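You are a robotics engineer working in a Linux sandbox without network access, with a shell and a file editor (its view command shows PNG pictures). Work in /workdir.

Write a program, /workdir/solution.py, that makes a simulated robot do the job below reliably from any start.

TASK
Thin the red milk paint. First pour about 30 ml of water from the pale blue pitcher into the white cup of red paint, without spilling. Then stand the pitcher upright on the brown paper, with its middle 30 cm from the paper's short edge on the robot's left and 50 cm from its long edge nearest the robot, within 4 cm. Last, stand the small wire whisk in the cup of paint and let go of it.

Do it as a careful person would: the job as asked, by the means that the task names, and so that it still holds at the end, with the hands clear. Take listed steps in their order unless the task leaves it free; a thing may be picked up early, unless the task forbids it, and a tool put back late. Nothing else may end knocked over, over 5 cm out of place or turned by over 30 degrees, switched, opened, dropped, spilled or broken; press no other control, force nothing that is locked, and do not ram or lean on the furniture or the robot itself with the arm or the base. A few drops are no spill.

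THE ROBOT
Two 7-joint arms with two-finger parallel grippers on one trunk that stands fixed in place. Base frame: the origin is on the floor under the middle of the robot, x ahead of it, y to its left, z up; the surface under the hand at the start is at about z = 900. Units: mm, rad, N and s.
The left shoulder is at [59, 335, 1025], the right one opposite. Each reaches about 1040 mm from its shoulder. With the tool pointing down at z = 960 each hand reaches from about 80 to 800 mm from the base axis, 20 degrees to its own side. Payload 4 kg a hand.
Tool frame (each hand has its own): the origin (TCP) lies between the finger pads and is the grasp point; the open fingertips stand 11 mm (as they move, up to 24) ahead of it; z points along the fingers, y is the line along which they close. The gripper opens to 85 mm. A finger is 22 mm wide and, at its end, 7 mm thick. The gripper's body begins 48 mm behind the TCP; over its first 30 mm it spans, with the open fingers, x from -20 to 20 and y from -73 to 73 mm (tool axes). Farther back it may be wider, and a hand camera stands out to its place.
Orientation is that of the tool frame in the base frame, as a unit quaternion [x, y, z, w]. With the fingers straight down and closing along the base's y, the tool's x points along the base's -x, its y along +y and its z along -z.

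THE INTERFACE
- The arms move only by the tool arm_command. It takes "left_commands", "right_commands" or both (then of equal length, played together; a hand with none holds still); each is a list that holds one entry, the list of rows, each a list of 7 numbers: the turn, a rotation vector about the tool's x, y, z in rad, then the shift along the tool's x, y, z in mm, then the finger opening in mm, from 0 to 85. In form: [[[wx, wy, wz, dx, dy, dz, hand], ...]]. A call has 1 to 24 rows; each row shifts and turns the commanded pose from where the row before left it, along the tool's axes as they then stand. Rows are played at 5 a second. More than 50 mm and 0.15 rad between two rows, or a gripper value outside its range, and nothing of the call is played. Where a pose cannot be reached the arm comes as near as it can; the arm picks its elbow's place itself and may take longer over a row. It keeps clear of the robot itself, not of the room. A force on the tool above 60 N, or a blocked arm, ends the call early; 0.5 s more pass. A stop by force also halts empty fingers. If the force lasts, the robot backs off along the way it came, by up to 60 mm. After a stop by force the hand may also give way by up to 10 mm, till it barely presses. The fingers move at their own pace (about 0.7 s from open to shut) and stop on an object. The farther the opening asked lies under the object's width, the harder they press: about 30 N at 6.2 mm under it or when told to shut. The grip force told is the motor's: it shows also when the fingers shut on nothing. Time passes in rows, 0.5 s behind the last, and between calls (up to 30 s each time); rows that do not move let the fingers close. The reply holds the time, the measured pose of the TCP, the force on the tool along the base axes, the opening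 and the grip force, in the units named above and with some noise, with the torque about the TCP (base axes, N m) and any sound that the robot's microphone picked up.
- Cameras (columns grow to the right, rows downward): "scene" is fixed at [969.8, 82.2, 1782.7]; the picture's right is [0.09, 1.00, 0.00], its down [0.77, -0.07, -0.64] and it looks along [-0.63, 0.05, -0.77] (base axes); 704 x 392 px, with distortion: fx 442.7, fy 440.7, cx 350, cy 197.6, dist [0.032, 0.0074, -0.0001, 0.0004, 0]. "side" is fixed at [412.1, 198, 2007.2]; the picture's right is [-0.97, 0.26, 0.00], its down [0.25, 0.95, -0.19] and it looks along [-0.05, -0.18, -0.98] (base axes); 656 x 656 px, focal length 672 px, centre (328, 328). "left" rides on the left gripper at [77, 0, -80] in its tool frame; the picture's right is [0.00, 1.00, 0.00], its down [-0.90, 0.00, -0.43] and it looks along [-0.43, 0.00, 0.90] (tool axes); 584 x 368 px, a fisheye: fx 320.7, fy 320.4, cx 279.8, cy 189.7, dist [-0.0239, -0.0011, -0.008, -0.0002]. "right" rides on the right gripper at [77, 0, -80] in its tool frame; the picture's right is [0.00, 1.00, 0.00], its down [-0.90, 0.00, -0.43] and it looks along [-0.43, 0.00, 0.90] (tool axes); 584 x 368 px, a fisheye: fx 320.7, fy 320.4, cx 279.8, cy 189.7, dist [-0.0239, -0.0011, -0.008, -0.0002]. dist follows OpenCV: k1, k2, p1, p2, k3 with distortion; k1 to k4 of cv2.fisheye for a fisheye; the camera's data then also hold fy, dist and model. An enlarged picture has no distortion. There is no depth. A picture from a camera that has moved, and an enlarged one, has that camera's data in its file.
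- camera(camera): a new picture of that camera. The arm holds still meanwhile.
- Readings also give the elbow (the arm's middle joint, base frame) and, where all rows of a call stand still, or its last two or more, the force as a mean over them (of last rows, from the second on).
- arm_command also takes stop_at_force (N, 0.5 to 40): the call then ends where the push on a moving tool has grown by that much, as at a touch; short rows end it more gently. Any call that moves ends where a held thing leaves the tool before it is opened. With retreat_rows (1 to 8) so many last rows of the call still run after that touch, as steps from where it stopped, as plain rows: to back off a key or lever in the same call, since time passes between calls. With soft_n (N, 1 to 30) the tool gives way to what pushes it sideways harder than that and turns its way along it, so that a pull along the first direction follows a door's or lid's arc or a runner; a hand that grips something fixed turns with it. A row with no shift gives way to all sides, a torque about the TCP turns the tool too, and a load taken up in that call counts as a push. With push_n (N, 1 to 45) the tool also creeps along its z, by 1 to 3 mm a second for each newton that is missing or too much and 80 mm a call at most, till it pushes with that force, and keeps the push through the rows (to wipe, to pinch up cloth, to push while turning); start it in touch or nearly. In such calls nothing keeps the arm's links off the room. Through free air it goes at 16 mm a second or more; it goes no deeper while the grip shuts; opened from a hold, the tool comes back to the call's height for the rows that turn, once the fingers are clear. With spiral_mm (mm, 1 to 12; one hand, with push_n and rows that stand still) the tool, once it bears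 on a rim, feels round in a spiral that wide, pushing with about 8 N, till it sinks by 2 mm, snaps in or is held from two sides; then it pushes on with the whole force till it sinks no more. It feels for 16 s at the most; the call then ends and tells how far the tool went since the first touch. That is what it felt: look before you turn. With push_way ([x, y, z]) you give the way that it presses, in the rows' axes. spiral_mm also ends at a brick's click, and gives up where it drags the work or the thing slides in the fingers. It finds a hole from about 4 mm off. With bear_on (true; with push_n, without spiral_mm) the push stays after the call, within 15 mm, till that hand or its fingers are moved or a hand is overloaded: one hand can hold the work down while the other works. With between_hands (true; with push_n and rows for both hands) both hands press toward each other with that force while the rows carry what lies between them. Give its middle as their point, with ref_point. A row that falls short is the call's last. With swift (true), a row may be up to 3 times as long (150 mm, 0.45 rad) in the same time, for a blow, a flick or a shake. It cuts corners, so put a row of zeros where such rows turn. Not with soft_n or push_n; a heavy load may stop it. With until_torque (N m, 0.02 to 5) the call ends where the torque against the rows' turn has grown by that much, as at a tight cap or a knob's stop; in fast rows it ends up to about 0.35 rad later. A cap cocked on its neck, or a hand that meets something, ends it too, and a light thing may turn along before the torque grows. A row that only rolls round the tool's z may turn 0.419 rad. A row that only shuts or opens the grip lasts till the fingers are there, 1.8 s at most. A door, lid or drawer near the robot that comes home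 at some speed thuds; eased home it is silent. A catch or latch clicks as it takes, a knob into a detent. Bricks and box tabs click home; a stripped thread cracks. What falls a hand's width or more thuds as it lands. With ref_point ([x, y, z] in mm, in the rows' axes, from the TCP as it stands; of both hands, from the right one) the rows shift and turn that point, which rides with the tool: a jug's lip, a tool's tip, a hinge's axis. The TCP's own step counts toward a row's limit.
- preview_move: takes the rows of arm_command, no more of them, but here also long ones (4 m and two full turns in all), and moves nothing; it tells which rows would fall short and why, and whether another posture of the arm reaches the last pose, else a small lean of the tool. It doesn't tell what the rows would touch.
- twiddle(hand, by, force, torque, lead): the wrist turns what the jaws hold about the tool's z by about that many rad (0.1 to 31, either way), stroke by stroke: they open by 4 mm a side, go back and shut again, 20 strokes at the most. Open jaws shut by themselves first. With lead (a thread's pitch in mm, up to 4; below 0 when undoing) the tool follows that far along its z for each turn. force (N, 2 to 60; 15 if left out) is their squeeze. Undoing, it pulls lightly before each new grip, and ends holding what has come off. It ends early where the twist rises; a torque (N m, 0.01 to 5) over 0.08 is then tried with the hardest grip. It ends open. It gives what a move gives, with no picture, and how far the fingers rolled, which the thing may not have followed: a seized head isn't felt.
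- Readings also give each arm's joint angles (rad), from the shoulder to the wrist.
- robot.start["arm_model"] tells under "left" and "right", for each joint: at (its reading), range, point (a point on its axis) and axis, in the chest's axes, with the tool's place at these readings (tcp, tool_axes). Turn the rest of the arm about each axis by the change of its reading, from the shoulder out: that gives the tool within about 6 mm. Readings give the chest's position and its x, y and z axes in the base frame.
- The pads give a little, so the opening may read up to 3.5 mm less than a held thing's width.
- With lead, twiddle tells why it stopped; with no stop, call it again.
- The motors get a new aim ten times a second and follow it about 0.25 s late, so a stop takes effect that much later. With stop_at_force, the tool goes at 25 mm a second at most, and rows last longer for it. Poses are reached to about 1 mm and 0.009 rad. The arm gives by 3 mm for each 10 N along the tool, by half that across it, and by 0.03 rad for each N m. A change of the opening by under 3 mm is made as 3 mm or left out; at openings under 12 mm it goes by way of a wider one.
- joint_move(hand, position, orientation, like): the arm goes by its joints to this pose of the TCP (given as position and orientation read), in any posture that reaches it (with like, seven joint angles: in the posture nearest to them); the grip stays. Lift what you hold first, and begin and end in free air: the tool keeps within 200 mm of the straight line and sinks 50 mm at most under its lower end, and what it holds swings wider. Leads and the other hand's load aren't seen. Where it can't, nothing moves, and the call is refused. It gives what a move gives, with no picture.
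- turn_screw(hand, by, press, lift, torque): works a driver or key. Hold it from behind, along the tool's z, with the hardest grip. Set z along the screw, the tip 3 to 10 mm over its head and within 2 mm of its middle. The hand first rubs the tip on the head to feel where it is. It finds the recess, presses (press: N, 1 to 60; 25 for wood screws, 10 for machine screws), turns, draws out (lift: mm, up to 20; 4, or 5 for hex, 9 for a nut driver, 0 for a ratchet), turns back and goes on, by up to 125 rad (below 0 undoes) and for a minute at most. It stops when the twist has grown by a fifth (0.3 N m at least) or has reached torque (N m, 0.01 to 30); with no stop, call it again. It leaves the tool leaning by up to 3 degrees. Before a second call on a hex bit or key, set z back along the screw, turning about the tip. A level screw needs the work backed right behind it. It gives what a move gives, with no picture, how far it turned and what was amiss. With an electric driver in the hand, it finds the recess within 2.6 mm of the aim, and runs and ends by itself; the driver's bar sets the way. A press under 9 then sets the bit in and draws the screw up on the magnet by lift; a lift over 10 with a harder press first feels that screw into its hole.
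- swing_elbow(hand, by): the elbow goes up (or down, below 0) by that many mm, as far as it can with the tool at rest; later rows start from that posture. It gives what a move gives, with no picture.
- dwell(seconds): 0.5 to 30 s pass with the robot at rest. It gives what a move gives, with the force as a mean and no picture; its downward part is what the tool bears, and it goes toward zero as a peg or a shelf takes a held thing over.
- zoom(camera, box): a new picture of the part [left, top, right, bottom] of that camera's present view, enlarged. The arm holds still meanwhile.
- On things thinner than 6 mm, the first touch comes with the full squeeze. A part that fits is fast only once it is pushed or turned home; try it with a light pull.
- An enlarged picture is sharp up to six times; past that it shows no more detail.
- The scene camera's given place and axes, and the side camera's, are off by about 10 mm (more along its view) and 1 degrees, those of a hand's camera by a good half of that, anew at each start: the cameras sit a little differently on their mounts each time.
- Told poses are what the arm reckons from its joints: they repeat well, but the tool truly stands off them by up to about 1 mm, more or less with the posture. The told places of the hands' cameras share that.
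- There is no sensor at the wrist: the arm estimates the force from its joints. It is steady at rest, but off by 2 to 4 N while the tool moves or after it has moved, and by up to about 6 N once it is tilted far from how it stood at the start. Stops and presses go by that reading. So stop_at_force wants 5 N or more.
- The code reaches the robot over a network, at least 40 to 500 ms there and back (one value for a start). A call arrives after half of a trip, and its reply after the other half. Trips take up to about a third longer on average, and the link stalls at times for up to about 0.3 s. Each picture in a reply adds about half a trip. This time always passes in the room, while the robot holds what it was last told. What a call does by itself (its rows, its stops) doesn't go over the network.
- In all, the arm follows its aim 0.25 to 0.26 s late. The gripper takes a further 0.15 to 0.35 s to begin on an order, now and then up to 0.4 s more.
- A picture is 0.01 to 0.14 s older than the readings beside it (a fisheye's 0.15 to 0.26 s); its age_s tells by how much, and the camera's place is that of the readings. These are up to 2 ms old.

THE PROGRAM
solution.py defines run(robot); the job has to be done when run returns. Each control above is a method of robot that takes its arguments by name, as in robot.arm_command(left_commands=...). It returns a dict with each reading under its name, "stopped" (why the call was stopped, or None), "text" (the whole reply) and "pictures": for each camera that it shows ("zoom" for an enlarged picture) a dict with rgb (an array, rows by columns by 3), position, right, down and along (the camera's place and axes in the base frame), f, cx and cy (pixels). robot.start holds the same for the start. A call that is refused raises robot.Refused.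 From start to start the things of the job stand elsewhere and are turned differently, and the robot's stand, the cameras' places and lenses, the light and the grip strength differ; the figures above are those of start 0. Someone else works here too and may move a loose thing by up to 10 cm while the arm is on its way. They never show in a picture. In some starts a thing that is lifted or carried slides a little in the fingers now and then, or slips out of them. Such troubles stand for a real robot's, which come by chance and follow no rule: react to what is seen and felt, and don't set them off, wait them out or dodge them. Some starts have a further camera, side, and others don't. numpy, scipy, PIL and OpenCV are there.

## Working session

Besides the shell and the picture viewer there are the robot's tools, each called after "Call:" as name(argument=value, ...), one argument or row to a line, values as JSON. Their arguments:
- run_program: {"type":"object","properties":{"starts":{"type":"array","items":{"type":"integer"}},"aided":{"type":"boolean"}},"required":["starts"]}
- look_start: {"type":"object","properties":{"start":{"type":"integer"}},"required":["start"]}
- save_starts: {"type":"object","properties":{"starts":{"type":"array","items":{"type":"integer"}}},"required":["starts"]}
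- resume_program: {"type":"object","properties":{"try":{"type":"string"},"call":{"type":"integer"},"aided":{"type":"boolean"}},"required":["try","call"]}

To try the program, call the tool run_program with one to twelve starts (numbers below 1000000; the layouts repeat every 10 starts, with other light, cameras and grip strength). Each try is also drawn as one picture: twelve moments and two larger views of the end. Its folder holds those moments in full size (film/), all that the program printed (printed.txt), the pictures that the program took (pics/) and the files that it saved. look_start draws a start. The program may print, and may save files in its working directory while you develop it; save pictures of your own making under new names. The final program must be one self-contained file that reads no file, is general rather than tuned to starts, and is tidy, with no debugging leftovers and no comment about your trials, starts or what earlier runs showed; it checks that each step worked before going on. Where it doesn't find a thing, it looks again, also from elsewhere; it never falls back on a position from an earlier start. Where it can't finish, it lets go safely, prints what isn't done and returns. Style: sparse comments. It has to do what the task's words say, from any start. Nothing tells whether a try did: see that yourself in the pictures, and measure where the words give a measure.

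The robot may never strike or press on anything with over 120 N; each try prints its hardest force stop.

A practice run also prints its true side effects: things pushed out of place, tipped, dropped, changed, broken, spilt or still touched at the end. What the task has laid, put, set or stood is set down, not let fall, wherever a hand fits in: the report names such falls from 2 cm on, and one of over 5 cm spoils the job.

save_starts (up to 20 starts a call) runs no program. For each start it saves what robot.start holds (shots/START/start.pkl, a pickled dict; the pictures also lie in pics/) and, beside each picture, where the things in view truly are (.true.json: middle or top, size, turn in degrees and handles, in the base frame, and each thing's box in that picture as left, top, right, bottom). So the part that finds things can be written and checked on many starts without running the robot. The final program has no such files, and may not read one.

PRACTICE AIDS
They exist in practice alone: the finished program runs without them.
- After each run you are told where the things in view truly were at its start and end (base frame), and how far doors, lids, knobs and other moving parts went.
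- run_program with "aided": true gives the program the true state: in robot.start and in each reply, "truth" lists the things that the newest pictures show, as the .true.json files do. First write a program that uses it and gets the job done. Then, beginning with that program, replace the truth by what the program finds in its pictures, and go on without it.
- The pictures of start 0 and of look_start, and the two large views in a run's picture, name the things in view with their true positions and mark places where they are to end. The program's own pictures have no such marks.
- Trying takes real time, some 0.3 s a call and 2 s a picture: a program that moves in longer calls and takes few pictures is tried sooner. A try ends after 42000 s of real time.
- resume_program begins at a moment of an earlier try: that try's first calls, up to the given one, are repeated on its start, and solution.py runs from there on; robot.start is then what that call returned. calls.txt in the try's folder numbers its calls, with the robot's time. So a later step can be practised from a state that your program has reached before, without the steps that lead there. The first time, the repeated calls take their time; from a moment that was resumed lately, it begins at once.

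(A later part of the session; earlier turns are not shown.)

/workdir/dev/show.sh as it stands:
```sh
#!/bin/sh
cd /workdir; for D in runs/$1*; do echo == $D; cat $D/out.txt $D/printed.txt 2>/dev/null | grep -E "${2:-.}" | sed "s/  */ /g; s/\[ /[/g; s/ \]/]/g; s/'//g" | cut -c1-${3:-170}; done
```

Call:
run_program(
  starts=[100,101,102,103,104,105,106,107,108,109,54],
  aided=true,
)

```text
start 100: the program ran to its end; ended at 189 s after 100 calls; force stops 0; side effects: none; picture: runs/029_start100/film.png
truly, at the start (base frame, mm): pale blue pitcher middle [627.0, 249.0, 978.0], turned 99.0 degrees; paint cup middle [358.0, -216.0, 938.0], turned -148.0 degrees; papered table top top [540.0, -350.0, 900.0], turned -90.0 degrees; mini whisk middle [316.0, -49.0, 912.0], turned -6.0 degrees; white mixing cup middle [280.0, 545.0, 938.0], turned -90.0 degrees; kitchen scale tare button middle [238.0, 679.0, 919.0], slid to -0.0 (shut 0.0, open 2.0); bottle cap middle [326.0, 273.0, 1030.0], turned -28.0 degrees; powder spoon middle [475.0, 650.0, 909.0], turned -87.0 degrees; kitchen scale middle [320.0, 740.0, 909.0], turned -86.0 degrees; two-inch paint brush middle [405.0, 7.0, 907.0], turned 4.0 degrees; yellow mixing cup middle [580.0, 550.0, 938.0], turned -90.0 degrees; bonding agent bottle middle [326.0, 273.0, 967.0], turned -28.0 degrees; kraft paper sheet middle [534.0, -366.0, 900.0], its own corners [[172.0, 361.0, 900.0], [165.0, -1089.0, 900.0], [887.0, -1094.0, 900.0], [888.0, 385.0, 900.0]], 100% lying open; powder tub middle [590.0, 760.0, 943.0], turned -55.0 degrees; mixer switch middle [424.0, 872.0, 933.0], slid to 0.0 (shut 0.0, open 12.0); cordless paint mixer middle [423.0, 872.0, 915.0], turned -90.0 degrees
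truly, at the end (base frame, mm): pale blue pitcher middle [657.0, 65.0, 978.0], turned 27.0 degrees; paint cup middle [357.0, -215.0, 938.0], turned -147.0 degrees; papered table top top [540.0, -350.0, 900.0], turned -90.0 degrees; mini whisk middle [336.0, -204.0, 960.0], turned -27.0 degrees; bottle cap middle [325.0, 271.0, 1030.0], turned -28.0 degrees; bonding agent bottle middle [325.0, 271.0, 967.0], turned -28.0 degrees; white mixing cup middle [280.0, 545.0, 938.0], turned -90.0 degrees; half-painted board middle [504.0, -474.0, 910.0], turned -21.0 degrees; used measuring scoop middle [355.0, 180.0, 918.0], turned -90.0 degrees; kraft paper sheet middle [534.0, -366.0, 900.0], its own corners [[171.0, 359.0, 900.0], [165.0, -1089.0, 900.0], [887.0, -1094.0, 900.0], [886.0, 386.0, 900.0]], 100% lying open
truly, parts that move: kitchen scale tare button slides from 0 (shut) to 2 (open) mm: -0 at the start, -0 to -0 on the way, -0 at the end; mixer switch slides from 0 (shut) to 12 (open) mm: 0 at the start, 0 to 0 on the way, 0 at the end

start 101: the program ran to its end; ended at 243 s after 128 calls; force stops 0; side effects: none; picture: runs/029_start101/film.png
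truly, at the start (base frame, mm): pale blue pitcher middle [510.0, 370.0, 978.0], turned 89.0 degrees; paint cup middle [502.0, -71.0, 938.0], turned -75.0 degrees; papered table top top [540.0, -300.0, 900.0], turned -90.0 degrees; mini whisk middle [316.0, 1.0, 912.0], turned -6.0 degrees; bottle cap middle [326.0, 323.0, 1030.0], turned -28.0 degrees; bonding agent bottle middle [326.0, 323.0, 967.0], turned -28.0 degrees; used measuring scoop middle [356.0, 231.0, 918.0], turned -90.0 degrees; two-inch paint brush middle [405.0, 57.0, 907.0], turned 4.0 degrees; kraft paper sheet middle [534.0, -316.0, 900.0], its own corners [[172.0, 411.0, 900.0], [165.0, -1039.0, 900.0], [887.0, -1044.0, 900.0], [888.0, 435.0, 900.0]], 100% lying open; white mixing cup middle [280.0, 595.0, 938.0], turned -90.0 degrees
truly, at the end (base frame, mm): pale blue pitcher middle [670.0, 120.0, 978.0], turned 179.0 degrees; paint cup middle [503.0, -72.0, 938.0], turned -76.0 degrees; papered table top top [540.0, -300.0, 900.0], turned -90.0 degrees; mini whisk middle [528.0, -72.0, 960.0], turned -167.0 degrees; bottle cap middle [324.0, 321.0, 1030.0], turned -28.0 degrees; bonding agent bottle middle [324.0, 321.0, 967.0], turned -28.0 degrees; white mixing cup middle [280.0, 595.0, 938.0], turned -90.0 degrees; used measuring scoop middle [355.0, 230.0, 918.0], turned -90.0 degrees; half-painted board middle [505.0, -425.0, 910.0], turned -21.0 degrees; kraft paper sheet middle [535.0, -317.0, 900.0], its own corners [[170.0, 409.0, 900.0], [168.0, -1041.0, 900.0], [890.0, -1044.0, 900.0], [886.0, 436.0, 900.0]], 100% lying open; wax lump middle [341.0, -699.0, 906.0], turned -90.0 degrees

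start 102: the program ran to its end; ended at 207 s after 105 calls; force stops 0; side effects: none; picture: runs/029_start102/film.png
truly, at the start (base frame, mm): pale blue pitcher middle [535.0, 141.0, 978.0], turned -105.0 degrees; paint cup middle [521.0, -184.0, 938.0], turned 108.0 degrees; papered table top top [540.0, -400.0, 900.0], turned -90.0 degrees; mini whisk middle [316.0, -99.0, 912.0], turned -6.0 degrees; bottle cap middle [326.0, 223.0, 1030.0], turned -28.0 degrees; bonding agent bottle middle [326.0, 223.0, 967.0], turned -28.0 degrees; used measuring scoop middle [356.0, 131.0, 918.0], turned -90.0 degrees; two-inch paint brush middle [405.0, -43.0, 907.0], turned 4.0 degrees; kraft paper sheet middle [534.0, -416.0, 900.0], its own corners [[172.0, 311.0, 900.0], [165.0, -1139.0, 900.0], [887.0, -1144.0, 900.0], [888.0, 335.0, 900.0]], 100% lying open
truly, at the end (base frame, mm): pale blue pitcher middle [662.0, 28.0, 978.0], turned -117.0 degrees; paint cup middle [520.0, -184.0, 938.0], turned 108.0 degrees; papered table top top [540.0, -400.0, 900.0], turned -90.0 degrees; mini whisk middle [544.0, -174.0, 960.0], turned -139.0 degrees; bottle cap middle [325.0, 222.0, 1030.0], turned -28.0 degrees; white mixing cup middle [280.0, 495.0, 938.0], turned -90.0 degrees; bonding agent bottle middle [325.0, 222.0, 967.0], turned -28.0 degrees; kitchen scale tare button middle [238.0, 629.0, 919.0], slid to -0.0 (shut 0.0, open 2.0); half-painted board middle [504.0, -525.0, 910.0], turned -21.0 degrees; powder spoon middle [475.0, 600.0, 909.0], turned -87.0 degrees; kraft paper sheet middle [534.0, -416.0, 900.0], its own corners [[172.0, 310.0, 900.0], [166.0, -1140.0, 900.0], [887.0, -1144.0, 900.0], [888.0, 335.0, 900.0]],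 100% lying open; yellow mixing cup middle [580.0, 500.0, 938.0], turned -90.0 degrees; kitchen scale middle [320.0, 690.0, 909.0], turned -86.0 degrees; used measuring scoop middle [356.0, 131.0, 918.0], turned -90.0 degrees
truly, parts that move: kitchen scale tare button slides from 0 (shut) to 2 (open) mm: -0 at the start, -0 to -0 on the way, -0 at the end

start 103: the program ran to its end; ended at 180 s after 91 calls; force stops 0; side effects: pitcher tipped; pitcher is still touched; paint cup is still touched; picture: runs/029_start103/film.png
truly, at the start (base frame, mm): pale blue pitcher middle [673.0, 237.0, 978.0], turned -136.0 degrees; paint cup middle [195.0, -198.0, 938.0], turned 92.0 degrees; papered table top top [540.0, -400.0, 900.0], turned -90.0 degrees; mini whisk middle [316.0, -99.0, 912.0], turned -6.0 degrees; white mixing cup middle [280.0, 495.0, 938.0], turned -90.0 degrees; kitchen scale tare button middle [238.0, 629.0, 919.0], slid to -0.0 (shut 0.0, open 2.0); powder spoon middle [475.0, 600.0, 909.0], turned -87.0 degrees; two-inch paint brush middle [405.0, -43.0, 907.0], turned 4.0 degrees; kitchen scale middle [320.0, 690.0, 909.0], turned -86.0 degrees; bottle cap middle [326.0, 223.0, 1030.0], turned -28.0 degrees; yellow mixing cup middle [580.0, 500.0, 938.0], turned -90.0 degrees; mixer switch middle [424.0, 822.0, 933.0], slid to 0.0 (shut 0.0, open 12.0); bonding agent bottle middle [326.0, 223.0, 967.0], turned -28.0 degrees; powder tub middle [590.0, 710.0, 943.0], turned -55.0 degrees; used measuring scoop middle [356.0, 131.0, 918.0], turned -90.0 degrees; cordless paint mixer middle [423.0, 822.0, 915.0], turned -90.0 degrees
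truly, at the end (base frame, mm): pale blue pitcher middle [62.0, -191.0, 1044.0], turned -4.0 degrees; paint cup middle [195.0, -198.0, 938.0], turned 92.0 degrees; papered table top top [540.0, -400.0, 900.0], turned -90.0 degrees; mini whisk middle [316.0, -99.0, 912.0], turned -6.0 degrees; two-inch paint brush middle [405.0, -43.0, 907.0], turned 4.0 degrees; kraft paper sheet middle [534.0, -416.0, 900.0], its own corners [[172.0, 311.0, 900.0], [165.0, -1139.0, 900.0], [887.0, -1144.0, 900.0], [888.0, 335.0, 900.0]], 100% lying open; used measuring scoop middle [356.0, 131.0, 918.0], turned -90.0 degrees; half-painted board middle [504.0, -525.0, 910.0], turned -21.0 degrees
truly, parts that move: kitchen scale tare button slides from 0 (shut) to 2 (open) mm: -0 at the start, -0 to -0 on the way, -0 at the end; mixer switch slides from 0 (shut) to 12 (open) mm: 0 at the start, 0 to 0 on the way, 0 at the end

start 104: the program ran to its end; ended at 228 s after 103 calls; force stops 0; side effects: none; picture: runs/029_start104/film.png
truly, at the start (base frame, mm): pale blue pitcher middle [568.0, 288.0, 978.0], turned 160.0 degrees; paint cup middle [498.0, -144.0, 938.0], turned 154.0 degrees; papered table top top [540.0, -300.0, 900.0], turned -90.0 degrees; mini whisk middle [316.0, 1.0, 912.0], turned -6.0 degrees; white mixing cup middle [280.0, 595.0, 938.0], turned -90.0 degrees; bottle cap middle [326.0, 323.0, 1030.0], turned -28.0 degrees; kitchen scale tare button middle [238.0, 729.0, 919.0], slid to -0.0 (shut 0.0, open 2.0); powder spoon middle [475.0, 700.0, 909.0], turned -87.0 degrees; two-inch paint brush middle [405.0, 57.0, 907.0], turned 4.0 degrees; kitchen scale middle [320.0, 790.0, 909.0], turned -86.0 degrees; bonding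 agent bottle middle [326.0, 323.0, 967.0], turned -28.0 degrees; yellow mixing cup middle [580.0, 600.0, 938.0], turned -90.0 degrees; kraft paper sheet middle [534.0, -316.0, 900.0], its own corners [[172.0, 411.0, 900.0], [165.0, -1039.0, 900.0], [887.0, -1044.0, 900.0], [888.0, 435.0, 900.0]], 100% lying open; half-painted board middle [504.0, -424.0, 910.0], turned -21.0 degrees; used measuring scoop middle [356.0, 231.0, 918.0], turned -90.0 degrees; mixer switch middle [424.0, 922.0, 933.0], slid to 0.0 (shut 0.0, open 12.0)
truly, at the end (base frame, mm): pale blue pitcher middle [668.0, 115.0, 978.0], turned 148.0 degrees; paint cup middle [497.0, -144.0, 938.0], turned 154.0 degrees; papered table top top [540.0, -300.0, 900.0], turned -90.0 degrees; mini whisk middle [515.0, -129.0, 960.0], turned -135.0 degrees; bottle cap middle [324.0, 321.0, 1030.0], turned -28.0 degrees; bonding agent bottle middle [324.0, 321.0, 967.0], turned -28.0 degrees; white mixing cup middle [280.0, 595.0, 938.0], turned -90.0 degrees; used measuring scoop middle [355.0, 229.0, 918.0], turned -90.0 degrees; half-painted board middle [504.0, -425.0, 910.0], turned -21.0 degrees; kraft paper sheet middle [534.0, -317.0, 901.0], its own corners [[170.0, 408.0, 900.0], [166.0, -1040.0, 900.0], [888.0, -1044.0, 900.0], [886.0, 436.0, 900.0]], 100% lying open; wax lump middle [340.0, -698.0, 906.0], turned -90.0 degrees
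truly, parts that move: kitchen scale tare button slides from 0 (shut) to 2 (open) mm: -0 at the start, -0 to -0 on the way, -0 at the end; mixer switch slides from 0 (shut) to 12 (open) mm: 0 at the start, 0 to 0 on the way, 0 at the end

start 105: the program ran to its end; ended at 231 s after 107 calls; force stops 0; side effects: none; picture: runs/029_start105/film.png
truly, at the start (base frame, mm): pale blue pitcher middle [552.0, 197.0, 978.0], turned 75.0 degrees; paint cup middle [357.0, -229.0, 938.0], turned -89.0 degrees; papered table top top [540.0, -350.0, 900.0], turned -90.0 degrees; mini whisk middle [316.0, -49.0, 912.0], turned -6.0 degrees; bottle cap middle [326.0, 273.0, 1030.0], turned -28.0 degrees; used measuring scoop middle [356.0, 181.0, 918.0], turned -90.0 degrees; bonding agent bottle middle [326.0, 273.0, 967.0], turned -28.0 degrees; two-inch paint brush middle [405.0, 7.0, 907.0], turned 4.0 degrees; kraft paper sheet middle [534.0, -366.0, 900.0], its own corners [[172.0, 361.0, 900.0], [165.0, -1089.0, 900.0], [887.0, -1094.0, 900.0], [888.0, 385.0, 900.0]], 100% lying open
truly, at the end (base frame, mm): pale blue pitcher middle [660.0, 57.0, 978.0], turned 108.0 degrees; paint cup middle [357.0, -228.0, 938.0], turned -89.0 degrees; papered table top top [540.0, -350.0, 900.0], turned -90.0 degrees; mini whisk middle [380.0, -223.0, 959.0], turned -166.0 degrees; bottle cap middle [324.0, 270.0, 1030.0], turned -28.0 degrees; bonding agent bottle middle [324.0, 270.0, 967.0], turned -28.0 degrees; white mixing cup middle [280.0, 545.0, 938.0], turned -90.0 degrees; half-painted board middle [504.0, -475.0, 910.0], turned -21.0 degrees; used measuring scoop middle [355.0, 178.0, 918.0], turned -90.0 degrees; kraft paper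 sheet middle [533.0, -367.0, 901.0], its own corners [[169.0, 357.0, 900.0], [165.0, -1089.0, 900.0], [887.0, -1094.0, 900.0], [885.0, 386.0, 900.0]], 100% lying open; kitchen scale tare button middle [238.0, 679.0, 919.0], slid to -0.0 (shut 0.0, open 2.0); powder spoon middle [475.0, 650.0, 909.0], turned -87.0 degrees; yellow mixing cup middle [580.0, 550.0, 938.0], turned -90.0 degrees
truly, parts that move: kitchen scale tare button slides from 0 (shut) to 2 (open) mm: -0 at the start, -0 to -0 on the way, -0 at the end

start 106: the program ran to its end; ended at 199 s after 105 calls; force stops 0; side effects: none; picture: runs/029_start106/film.png
truly, at the start (base frame, mm): pale blue pitcher middle [621.0, 328.0, 978.0], turned 39.0 degrees; paint cup middle [225.0, -186.0, 938.0], turned -66.0 degrees; papered table top top [540.0, -350.0, 900.0], turned -90.0 degrees; mini whisk middle [316.0, -49.0, 912.0], turned -6.0 degrees; white mixing cup middle [280.0, 545.0, 938.0], turned -90.0 degrees; kitchen scale tare button middle [238.0, 679.0, 919.0], slid to -0.0 (shut 0.0, open 2.0); two-inch paint brush middle [405.0, 7.0, 907.0], turned 4.0 degrees; kitchen scale middle [320.0, 740.0, 909.0], turned -86.0 degrees; powder spoon middle [475.0, 650.0, 909.0], turned -87.0 degrees; bottle cap middle [326.0, 273.0, 1030.0], turned -28.0 degrees; yellow mixing cup middle [580.0, 550.0, 938.0], turned -90.0 degrees; bonding agent bottle middle [326.0, 273.0, 967.0], turned -28.0 degrees; mixer switch middle [424.0, 872.0, 933.0], slid to 0.0 (shut 0.0, open 12.0); used measuring scoop middle [356.0, 181.0, 918.0], turned -90.0 degrees; kraft paper sheet middle [534.0, -366.0, 900.0], its own corners [[172.0, 361.0, 900.0], [165.0, -1089.0, 900.0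], [887.0, -1094.0, 900.0], [888.0, 385.0, 900.0]], 100% lying open; powder tub middle [590.0, 760.0, 943.0], turned -55.0 degrees
truly, at the end (base frame, mm): pale blue pitcher middle [655.0, 77.0, 978.0], turned 29.0 degrees; paint cup middle [225.0, -185.0, 938.0], turned -66.0 degrees; papered table top top [540.0, -350.0, 900.0], turned -90.0 degrees; mini whisk middle [202.0, -190.0, 960.0], turned 13.0 degrees; bottle cap middle [325.0, 272.0, 1030.0], turned -28.0 degrees; bonding agent bottle middle [325.0, 272.0, 967.0], turned -28.0 degrees; white mixing cup middle [280.0, 545.0, 938.0], turned -90.0 degrees; half-painted board middle [504.0, -475.0, 910.0], turned -21.0 degrees; used measuring scoop middle [356.0, 181.0, 918.0], turned -90.0 degrees; kraft paper sheet middle [534.0, -366.0, 900.0], its own corners [[172.0, 360.0, 900.0], [165.0, -1089.0, 900.0], [887.0, -1094.0, 900.0], [888.0, 385.0, 900.0]], 100% lying open; powder spoon middle [475.0, 650.0, 909.0], turned -87.0 degrees; yellow mixing cup middle [580.0, 550.0, 938.0], turned -90.0 degrees
truly, parts that move: kitchen scale tare button slides from 0 (shut) to 2 (open) mm: -0 at the start, -0 to -0 on the way, -0 at the end; mixer switch slides from 0 (shut) to 12 (open) mm: 0 at the start, 0 to 0 on the way, 0 at the end

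start 107: the program ran to its end; ended at 259 s after 113 calls; force stops 0; side effects: none; picture: runs/029_start107/film.png
truly, at the start (base frame, mm): pale blue pitcher middle [745.0, 215.0, 978.0], turned -170.0 degrees; paint cup middle [247.0, -120.0, 938.0], turned 138.0 degrees; papered table top top [590.0, -300.0, 900.0], turned -90.0 degrees; mini whisk middle [366.0, 1.0, 912.0], turned -6.0 degrees; bottle cap middle [376.0, 323.0, 1030.0], turned -28.0 degrees; bonding agent bottle middle [376.0, 323.0, 967.0], turned -28.0 degrees; used measuring scoop middle [406.0, 231.0, 918.0], turned -90.0 degrees; two-inch paint brush middle [455.0, 57.0, 907.0], turned 4.0 degrees; kraft paper sheet middle [584.0, -316.0, 900.0], its own corners [[222.0, 411.0, 900.0], [215.0, -1039.0, 900.0], [937.0, -1044.0, 900.0], [938.0, 435.0, 900.0]], 100% lying open
truly, at the end (base frame, mm): pale blue pitcher middle [469.0, -112.0, 978.0], turned 83.0 degrees; paint cup middle [248.0, -122.0, 938.0], turned 138.0 degrees; papered table top top [590.0, -300.0, 900.0], turned -90.0 degrees; mini whisk middle [366.0, 1.0, 912.0], turned -6.0 degrees; bottle cap middle [376.0, 323.0, 1030.0], turned -28.0 degrees; bonding agent bottle middle [376.0, 323.0, 967.0], turned -28.0 degrees; white mixing cup middle [330.0, 595.0, 938.0], turned -90.0 degrees; used measuring scoop middle [406.0, 231.0, 918.0], turned -90.0 degrees; half-painted board middle [554.0, -425.0, 910.0], turned -21.0 degrees; wax lump middle [389.0, -697.0, 906.0], turned -90.0 degrees
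truly, parts that move: kitchen scale tare button slides from 0 (shut) to 2 (open) mm: -0 at the start, -0 to -0 on the way, -0 at the end

start 108: the program ran to its end; ended at 277 s after 128 calls; force stops 0; side effects: none; picture: runs/029_start108/film.png
truly, at the start (base frame, mm): pale blue pitcher middle [647.0, 269.0, 978.0], turned -70.0 degrees; paint cup middle [291.0, -153.0, 938.0], turned 99.0 degrees; papered table top top [540.0, -300.0, 900.0], turned -90.0 degrees; mini whisk middle [316.0, 1.0, 912.0], turned -6.0 degrees; white mixing cup middle [280.0, 595.0, 938.0], turned -90.0 degrees; bottle cap middle [326.0, 323.0, 1030.0], turned -28.0 degrees; kitchen scale tare button middle [238.0, 729.0, 919.0], slid to -0.0 (shut 0.0, open 2.0); powder spoon middle [475.0, 700.0, 909.0], turned -87.0 degrees; bonding agent bottle middle [326.0, 323.0, 967.0], turned -28.0 degrees; kitchen scale middle [320.0, 790.0, 909.0], turned -86.0 degrees; two-inch paint brush middle [405.0, 57.0, 907.0], turned 4.0 degrees; yellow mixing cup middle [580.0, 600.0, 938.0], turned -90.0 degrees; kraft paper sheet middle [534.0, -316.0, 900.0], its own corners [[172.0, 411.0, 900.0], [165.0, -1039.0, 900.0], [887.0, -1044.0, 900.0], [888.0, 435.0, 900.0]], 100% lying open; half-painted board middle [504.0, -425.0, 910.0], turned -21.0 degrees; used measuring scoop middle [356.0, 231.0, 918.0], turned -90.0 degrees; mixer switch middle [424.0, 922.0, 933.0], slid to 0.0 (shut 0.0, open 12.0)
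truly, at the end (base frame, mm): pale blue pitcher middle [662.0, 109.0, 978.0], turned 61.0 degrees; paint cup middle [290.0, -153.0, 938.0], turned 99.0 degrees; papered table top top [540.0, -300.0, 900.0], turned -90.0 degrees; mini whisk middle [267.0, -148.0, 960.0], turned -16.0 degrees; bottle cap middle [326.0, 323.0, 1030.0], turned -28.0 degrees; bonding agent bottle middle [326.0, 323.0, 967.0], turned -28.0 degrees; white mixing cup middle [280.0, 595.0, 938.0], turned -90.0 degrees; used measuring scoop middle [356.0, 231.0, 918.0], turned -90.0 degrees; half-painted board middle [504.0, -425.0, 910.0], turned -21.0 degrees; kraft paper sheet middle [534.0, -316.0, 900.0], its own corners [[172.0, 411.0, 900.0], [165.0, -1039.0, 900.0], [887.0, -1044.0, 900.0], [888.0, 435.0, 900.0]], 100% lying open; wax lump middle [339.0, -697.0, 906.0], turned -90.0 degrees
truly, parts that move: kitchen scale tare button slides from 0 (shut) to 2 (open) mm: -0 at the start, -0 to -0 on the way, -0 at the end; mixer switch slides from 0 (shut) to 12 (open) mm: 0 at the start, 0 to 0 on the way, 0 at the end

start 109: the program ran to its end; ended at 220 s after 108 calls; force stops 0; side effects: none; picture: runs/029_start109/film.png
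truly, at the start (base frame, mm): pale blue pitcher middle [562.0, 248.0, 978.0], turned -61.0 degrees; paint cup middle [524.0, -175.0, 938.0], turned -102.0 degrees; papered table top top [540.0, -400.0, 900.0], turned -90.0 degrees; mini whisk middle [316.0, -99.0, 912.0], turned -6.0 degrees; bottle cap middle [326.0, 223.0, 1030.0], turned -28.0 degrees; bonding agent bottle middle [326.0, 223.0, 967.0], turned -28.0 degrees; used measuring scoop middle [356.0, 131.0, 918.0], turned -90.0 degrees; two-inch paint brush middle [405.0, -43.0, 907.0], turned 4.0 degrees; kraft paper sheet middle [534.0, -416.0, 900.0], its own corners [[172.0, 311.0, 900.0], [165.0, -1139.0, 900.0], [887.0, -1144.0, 900.0], [888.0, 335.0, 900.0]], 100% lying open; half-painted board middle [504.0, -525.0, 910.0], turned -21.0 degrees
truly, at the end (base frame, mm): pale blue pitcher middle [671.0, 20.0, 978.0], turned 179.0 degrees; paint cup middle [523.0, -174.0, 938.0], turned -101.0 degrees; papered table top top [540.0, -400.0, 900.0], turned -90.0 degrees; mini whisk middle [547.0, -173.0, 960.0], turned -180.0 degrees; bottle cap middle [326.0, 223.0, 1030.0], turned -28.0 degrees; white mixing cup middle [280.0, 495.0, 938.0], turned -90.0 degrees; bonding agent bottle middle [326.0, 223.0, 967.0], turned -28.0 degrees; kitchen scale tare button middle [238.0, 629.0, 919.0], slid to -0.0 (shut 0.0, open 2.0); powder spoon middle [475.0, 600.0, 909.0], turned -87.0 degrees; half-painted board middle [504.0, -525.0, 910.0], turned -21.0 degrees; kraft paper sheet middle [534.0, -416.0, 900.0], its own corners [[172.0, 311.0, 900.0], [165.0, -1139.0, 900.0], [887.0, -1144.0, 900.0], [888.0, 335.0, 900.0]], 100% lying open; yellow mixing cup middle [580.0, 500.0, 938.0], turned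 -90.0 degrees; kitchen scale middle [320.0, 690.0, 909.0], turned -86.0 degrees; used measuring scoop middle [356.0, 131.0, 918.0], turned -90.0 degrees
truly, parts that move: kitchen scale tare button slides from 0 (shut) to 2 (open) mm: -0 at the start, -0 to -0 on the way, -0 at the end

start 54: the program ran to its end; ended at 277 s after 126 calls; force stops 0; side effects: none; picture: runs/029_start54/film.png
truly, at the start (base frame, mm): pale blue pitcher middle [568.0, 288.0, 978.0], turned 160.0 degrees; paint cup middle [498.0, -144.0, 938.0], turned 154.0 degrees; papered table top top [540.0, -300.0, 900.0], turned -90.0 degrees; mini whisk middle [316.0, 1.0, 912.0], turned -6.0 degrees; white mixing cup middle [280.0, 595.0, 938.0], turned -90.0 degrees; bottle cap middle [326.0, 323.0, 1030.0], turned -28.0 degrees; kitchen scale tare button middle [238.0, 729.0, 919.0], slid to -0.0 (shut 0.0, open 2.0); powder spoon middle [475.0, 700.0, 909.0], turned -87.0 degrees; kitchen scale middle [320.0, 790.0, 909.0], turned -86.0 degrees; two-inch paint brush middle [405.0, 57.0, 907.0], turned 4.0 degrees; bonding agent bottle middle [326.0, 323.0, 967.0], turned -28.0 degrees; yellow mixing cup middle [580.0, 600.0, 938.0], turned -90.0 degrees; kraft paper sheet middle [534.0, -316.0, 900.0], its own corners [[172.0, 411.0, 900.0], [165.0, -1039.0, 900.0], [887.0, -1044.0, 900.0], [888.0, 435.0, 900.0]], 100% lying open; half-painted board middle [504.0, -425.0, 910.0], turned -21.0 degrees; used measuring scoop middle [356.0, 231.0, 918.0], turned -90.0 degrees; mixer switch middle [424.0, 922.0, 933.0], slid to 0.0 (shut 0.0, open 12.0)
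truly, at the end (base frame, mm): pale blue pitcher middle [668.0, 117.0, 978.0], turned 164.0 degrees; paint cup middle [499.0, -145.0, 938.0], turned 153.0 degrees; papered table top top [540.0, -300.0, 900.0], turned -90.0 degrees; mini whisk middle [523.0, -143.0, 960.0], turned -167.0 degrees; bottle cap middle [322.0, 319.0, 1030.0], turned -28.0 degrees; bonding agent bottle middle [322.0, 319.0, 967.0], turned -28.0 degrees; white mixing cup middle [280.0, 595.0, 938.0], turned -90.0 degrees; used measuring scoop middle [353.0, 228.0, 918.0], turned -90.0 degrees; half-painted board middle [505.0, -425.0, 910.0], turned -21.0 degrees; kraft paper sheet middle [534.0, -317.0, 901.0], its own corners [[169.0, 407.0, 900.0], [167.0, -1040.0, 900.0], [889.0, -1044.0, 900.0], [884.0, 436.0, 900.0]], 100% lying open; wax lump middle [340.0, -698.0, 906.0], turned -90.0 degrees
truly, parts that move: kitchen scale tare button slides from 0 (shut) to 2 (open) mm: -0 at the start, -0 to -0 on the way, -0 at the end; mixer switch slides from 0 (shut) to 12 (open) mm: 0 at the start, 0 to 0 on the way, 0 at the end
```

```bash
cd /workdir; dev/show.sh 029_start103 . 170; dev/show.sh 029_start107 . 170
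```

```text
== runs/029_start103
 41.4 survey 9 pitcher err [-1.7 2. 0.] yaw -0.4 tilt 0.0/0 cup err [-1.5 -0.5] tilt 0 whisk err [-0.4 -0.2] tilt 4 [661. 19. 900.]
 41.4 holds -136 [-40] [-0.13]
 41.4 holds -136 [-60] [-0.2]
 41.4 holds -160 [-60] [-0.05]
 41.4 holds -88 [170] [-0.29]
 41.4 holds 176 [-60] [-0.06]
 41.4 holds 140 [-60] [-0.17]
 41.4 holds 80 [-50] [-0.15]
 41.4 holds 20 [-60] [0.03]
 74.2 travel left {index: 0.0, ease: 0.99, cost: 0.06}
 77.3 confirm pitcher err [-0.7 -0.6 0.] yaw 0.1 tilt 0.0/0 share 0.81
 78.5 confirm pitcher err [-1. -0.7 0.] yaw 0.2 tilt 0.0/0 share 0.75
 86.7 grip 1 err [0.1 -0.3 -0.4] yaw 0.6 tilt 2.1/1 sh [81 82 79 79 78] turn [2.1 0.7 -0.2] open 58.8 z 20
 89.0 way pitcher {swing: -0.42, ease: 1.0, cost: 0.01} open 58.8
 92.0 grip 1 err [0.6 0.1 -2.6] yaw 1.2 tilt 1.9/2 sh [81 80 81 81 81] turn [4. 0.7 -0.7] open 58.8 z 17
 94.4 grip 1 err [0.3 0.6 1.8] yaw -1.1 tilt 2.4/2 sh [85 84 83 71 79] turn [3.4 -1.9 1.9] open 58.8 z 15
 96.7 grip 1 err [1.1 0.2 2.9] yaw -0.8 tilt 0.6/2 sh [84 84 83 72 84] turn [2.9 -2.2 2.4] open 58.8 z 19
 96.7 carried dq [-0.04 0.01 -0.03 -0.04 -0.04 0.05 -0.01]
100.2 STOP arm_command stopped in row 6 (left hand): the force on the tool changed by as much as was as
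102.9 set down dz 3.1
106.0 confirm pitcher err [-0.4 -0.9 0.] yaw 0.7 tilt 0.0/0 share 0.87
107.9 holds -158 [-60] [-0.07]
121.5 travel right {index: 60.0, bearing: -60, ease: 0.76, cost: 1.09}
122.7 confirm cup err [-0.2 -0.3] tilt 0 
124.5 confirm cup err [-0.7 -1.1] tilt 0 
127.8 Fz -0.5 z 989.1 arm_command right_commands
128.6 Fz -0.3 z 988.3 arm_command right_commands
129.4 Fz 4.4 z 987.4 arm_command right_commands
130.9 Fz 9.8 z 986.4 arm_command right_commands
131.7 Fz 16.2 z 985.9 arm_command right_commands
132.5 Fz 20.3 z 986.0 arm_command right_commands
133.8 press -60 8 [1.9 1.8 24.9] 4.3
146.0 travel left {index: 7.0, yaw: -2, ease: 0.43, cost: 0.5}
148.1 confirm pitcher err [-1.6 0.1 0.] yaw -0.3 tilt 0.0/0 share 0.86
149.3 confirm pitcher err [-1.8 0.2 0.] yaw -0.5 tilt 0.0/0 share 0.83
152.1 Fz 18.2 z 986.7 arm_command stop_at_force
157.6 grip 1 err [-1.2 0.5 2.1] yaw 0.6 tilt 0.5/0 sh [86 86 84 83 80] turn [0.4 0.2 -2.] open 60.5 z 2
159.5 way pitcher {yaw: -3, swing: -3.56, ease: 0.21, cost: 0.23} open 60.1
164.9 grip 1 err [-0.5 -0.7 2.3] yaw 1.3 tilt 12.9/13 sh [88 88 88 39 89] turn [12.4 -6.2 -1.1] open 59.2 z 53
170.8 grip 1 err [-0.2 -0.8 3.2] yaw 0.5 tilt 28.2/28 sh [58 57 59 57 47] turn [12.3 -6.1 -0.6] open 59.2 z 90
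175.0 grip 1 err [0.8 -0.6 5.6] yaw 0.5 tilt 37.9/33 sh [35 40 31 39 36] turn [12.3 -6.1 -0.6] open 55.6 z 77
175.0 carried dq [0.08 0.15 -0.21 -0.33 0.34 0.23 -0.32]
175.0 grip 2 err [-0.2 -0.6 5.6] yaw 0.5 tilt 37.9/33 sh [35 36 35 36 14] turn [12.3 -6.1 -0.6] open 55.6 z 77
177.9 base [42.2 41.9 41.7 41.5 41.3 41.1 41.1 39.4 39.5 39.7 39.9]
179.9 gauge tilt 45.4 ml 0.7 True Fz 20 55.2 [195.0, -198.0, 938.0] 0 real 495
Traceback (most recent call last):
 File "solution.py", line 1574, in run
 try: _run(robot)
 ~~~~^^^^^^^
 File "solution.py", line 1486, in run
 attempt(step)
 ~~~~~~~^^^^^^
 File "solution.py", line 1473, in attempt
 return step()
 File "solution.py", line 1394, in pour
 self.meter(way.yaw)
 ~~~~~~~~~~^^^^^^^^^
 File "solution.py", line 1567, in meter
 self.tip(yaw,FIRST_TILT,rad(45),.03); g.read(); self.see_grip(self.worker,self.holder); self.tip(yaw,rad(45),FIRST_TILT,.03); self.poured=30
 ~~~~~~~~~~~~~^^^^^^^^^^^^^^^^^^^^^^^^^
 File "solution.py", line 1537, in g
 r=f(self,*a,**k)
 File "solution.py", line 1305, in see_grip
 fits = [fit_shape(views, "blue", shape, tool @ pose(R=about("y", swing)), [4, 2, 5, 0.06, 0.15, 0.06]) for swing in swings]
 ~~~~~~~~~^^^^^^^^^^^^^^^^^^^^^^^^^^^^^^^^^^^^^^^^^^^^^^^^^^^^^^^^^^^^^^^^^^^^^^^^^^^^^^^^^^^^^
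 File "solution.py", line 1526, in fit_shape
 T,s=_fit(*a,**k); SH[0]=s; SS.append(s); return T,s
 ~~~~^^^^^^^^
 File "solution.py", line 617, in fit_shape
 out, clear = edges_near(view, name, pixels, normals, max(reach * scale, 3))
 ~~~~~~~~~~^^^^^^^^^^^^^^^^^^^^^^^^^^^^^^^^^^^^^^^^^^^^^^^^^^^^
 File "solution.py", line 595, in edges_near
 profile = view.sample(colour(view, name), lines)
 ~~~~~~^^^^^^^^^^^^
 File "solution.py", line 502, in colour
 u, v, light = tints(view)
 ~~~~~^^^^^^
 File "solution.py", line 485, in tints
 samples = view.sample(image, pixels[view.usable(pixels)])
 File "solution.py", line 367, in sample
 values = cv2.remap(image, padded, None, cv2.INTER_LINEAR, borderValue=(outside,) * 3)
cv2.error: OpenCV(4.12.0) /io/opencv/modules/imgproc/src/imgwarp.cpp:1703: error: (-215:Assertion failed) !_map1.empty() in function remap
179.9 end real 8.4 min
== runs/029_start107
 49.2 survey 9 pitcher err [-1. 1.1 0.] yaw -0.5 tilt 0.0/0 cup err [-1.5 -0.6] tilt 0 whisk err [0.1 -0.8] tilt 4 [712. 117. 900.]
 49.2 holds -171 [-60] [-0.18]
 49.2 holds -171 [-60] [0.16]
 49.2 holds 177 [-60] [0.12]
 49.2 holds -147 [-40] [0.01]
 49.2 holds 141 [-60] [0.19]
 49.2 holds -87 [-40] [-0.29]
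 49.2 holds -27 [-40] [-0.58]
 83.3 travel left {index: 2.0, ease: 0.27, cost: 0.22}
 86.5 confirm pitcher err [0.8 0.8 0.] yaw -0.3 tilt 0.0/0 share 0.92
 87.9 confirm pitcher err [0.9 0.7 0.] yaw -0.2 tilt 0.0/0 share 0.87
 97.3 grip 1 err [1.5 0.8 0.7] yaw -0.8 tilt 0.7/0 sh [83 87 83 79 84] turn [-0.9 -0.3 0.5] open 59.7 z 23
 99.6 way pitcher {swing: -0.84, ease: 0.39, cost: 0.02} open 59.7
103.2 grip 1 err [0.8 1. -0.5] yaw 0.2 tilt 0.8/1 sh [83 83 83 81 83] turn [-0.9 -0.7 0.5] open 59.3 z 18
106.2 grip 1 err [0.5 0.6 -0.4] yaw -0.4 tilt 0.3/1 sh [83 83 83 63 83] turn [-0.8 -0.9 0.5] open 59.3 z 18
108.8 grip 1 err [0.2 0.4 -1.4] yaw -0.4 tilt 0.3/1 sh [82 82 82 72 82] turn [-0.8 -1.1 0.5] open 59.3 z 18
108.8 carried dq [-0.01 0.01 -0.03 -0.02 0.03 0.01 -0.02]
112.8 STOP arm_command stopped in row 8 (left hand): the force on the tool changed by as much as was as
116.4 set down dz 0.1
118.8 confirm pitcher err [1. 0.9 0.] yaw -0.4 tilt 0.0/0 share 0.88
120.7 holds 142 [-60] [0.19]
138.0 travel right {index: 64.0, bearing: -40, ease: 1.0, cost: 0.95}
139.2 confirm cup err [-1. 0.] tilt 0 
141.0 confirm cup err [-2.5 -0.3] tilt 0 
144.5 Fz -1.0 z 990.1 arm_command right_commands
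145.3 Fz -0.9 z 988.8 arm_command right_commands
146.2 Fz 0.6 z 987.7 arm_command right_commands
147.0 Fz 2.7 z 986.8 arm_command right_commands
147.8 Fz 6.2 z 986.5 arm_command right_commands
148.6 Fz 9.3 z 986.4 arm_command right_commands
149.5 Fz 14.3 z 986.5 arm_command right_commands
150.3 Fz 17.6 z 986.5 arm_command right_commands
151.7 press -40 8 [3.8 1.3 22.] 3.6
165.8 travel left {index: 0.0, yaw: 46, ease: 0.7, cost: 0.46}
168.1 confirm pitcher err [-0.5 0. 0.] yaw -0.2 tilt 0.0/0 share 0.91
169.4 confirm pitcher err [-0.6 0.7 0.] yaw -0.2 tilt 0.0/0 share 0.84
175.6 Fz 20.7 z 986.8 arm_command left_commands
177.3 grip 1 err [1. -0.1 -0.4] yaw -0.7 tilt 1.3/0 sh [78 77 78 80 77] turn [-0.9 -0.1 0.6] open 58.9 z 20
179.0 way pitcher {yaw: 46, swing: -1.68, ease: 0.63, cost: 0.24} open 58.9
183.8 grip 1 err [0.7 -1.2 1.5] yaw -0.9 tilt 0.4/1 sh [78 76 77 75 76] turn [-0.6 0.1 1.3] open 58.9 z 64
188.4 grip 1 err [0.9 1.3 -1.3] yaw -0.5 tilt 29.0/28 sh [78 79 78 85 76] turn [-0.3 -1. 0.6] open 58.9 z 117
192.7 grip 1 err [1.6 2.4 -0.9] yaw 0.7 tilt 39.8/37 sh [74 74 73 71 73] turn [1.1 -2.6 0.9] open 58.9 z 79
192.7 carried dq [0.01 0. -0. -0.02 0.02 -0.01 -0.03]
192.7 grip 2 err [0.7 0.4 -0.5] yaw -1.4 tilt 37.0/37 sh [55 52 51 52 51] turn [-3.1 0.3 0.4] open 58.9 z 77
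196.2 base [42.6 42.3 41.9 41.6 41.4 41.3 41.2 41.2 41.3 39.6 39.9]
198.2 gauge tilt 44.9 ml 0.0 True Fz 20 58.9 [247.0, -120.0, 938.0] 0 real 514
198.2 grip 2 err [-0.2 1. -0.9] yaw 1.7 tilt 44.2/46 sh [54 54 55 54 55] turn [-1.7 0.9 -0.6] open 58.9 z 80
206.2 grip 1 err [0.6 1. 1.1] yaw 0.4 tilt 21.4/22 sh [72 73 70 75 29] turn [-1.3 0.2 0.2] open 58.9 z 94
210.1 grip 1 err [1.6 0. 0.5] yaw -1.1 tilt 2.7/2 sh [81 80 81 81 78] turn [0.4 -1.7 1.6] open 58.9 z 77
214.2 grip 1 err [0.4 -1.1 -1.3] yaw -1.2 tilt 1.3/2 sh [76 77 76 78 71] turn [-0.5 -1.1 1.6] open 58.9 z 17
214.2 carried dq [-0.25 0.35 0.12 -0.7 0.65 -0.24 -0.78]
218.3 STOP arm_command stopped in row 9 (left hand): the force on the tool changed by as much as was as
221.1 set down dz -0.5
223.6 confirm pitcher err [0.3 -0.1 0.] yaw -0.3 tilt 0.0/0 share 0.79
Trying again: found no way on with the pitcher.
225.4 travel left None
Trying again: found no way to the pitcher.
225.4 travel left None
Trying again: found no way to the pitcher.
225.4 travel left None
Trying again: found no way to the pitcher.
225.4 travel left None
Stopped: found no way to the pitcher. Not done: stand the pitcher on its place; stand the whisk in the cup.
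259.0 end real 13.2 min
```

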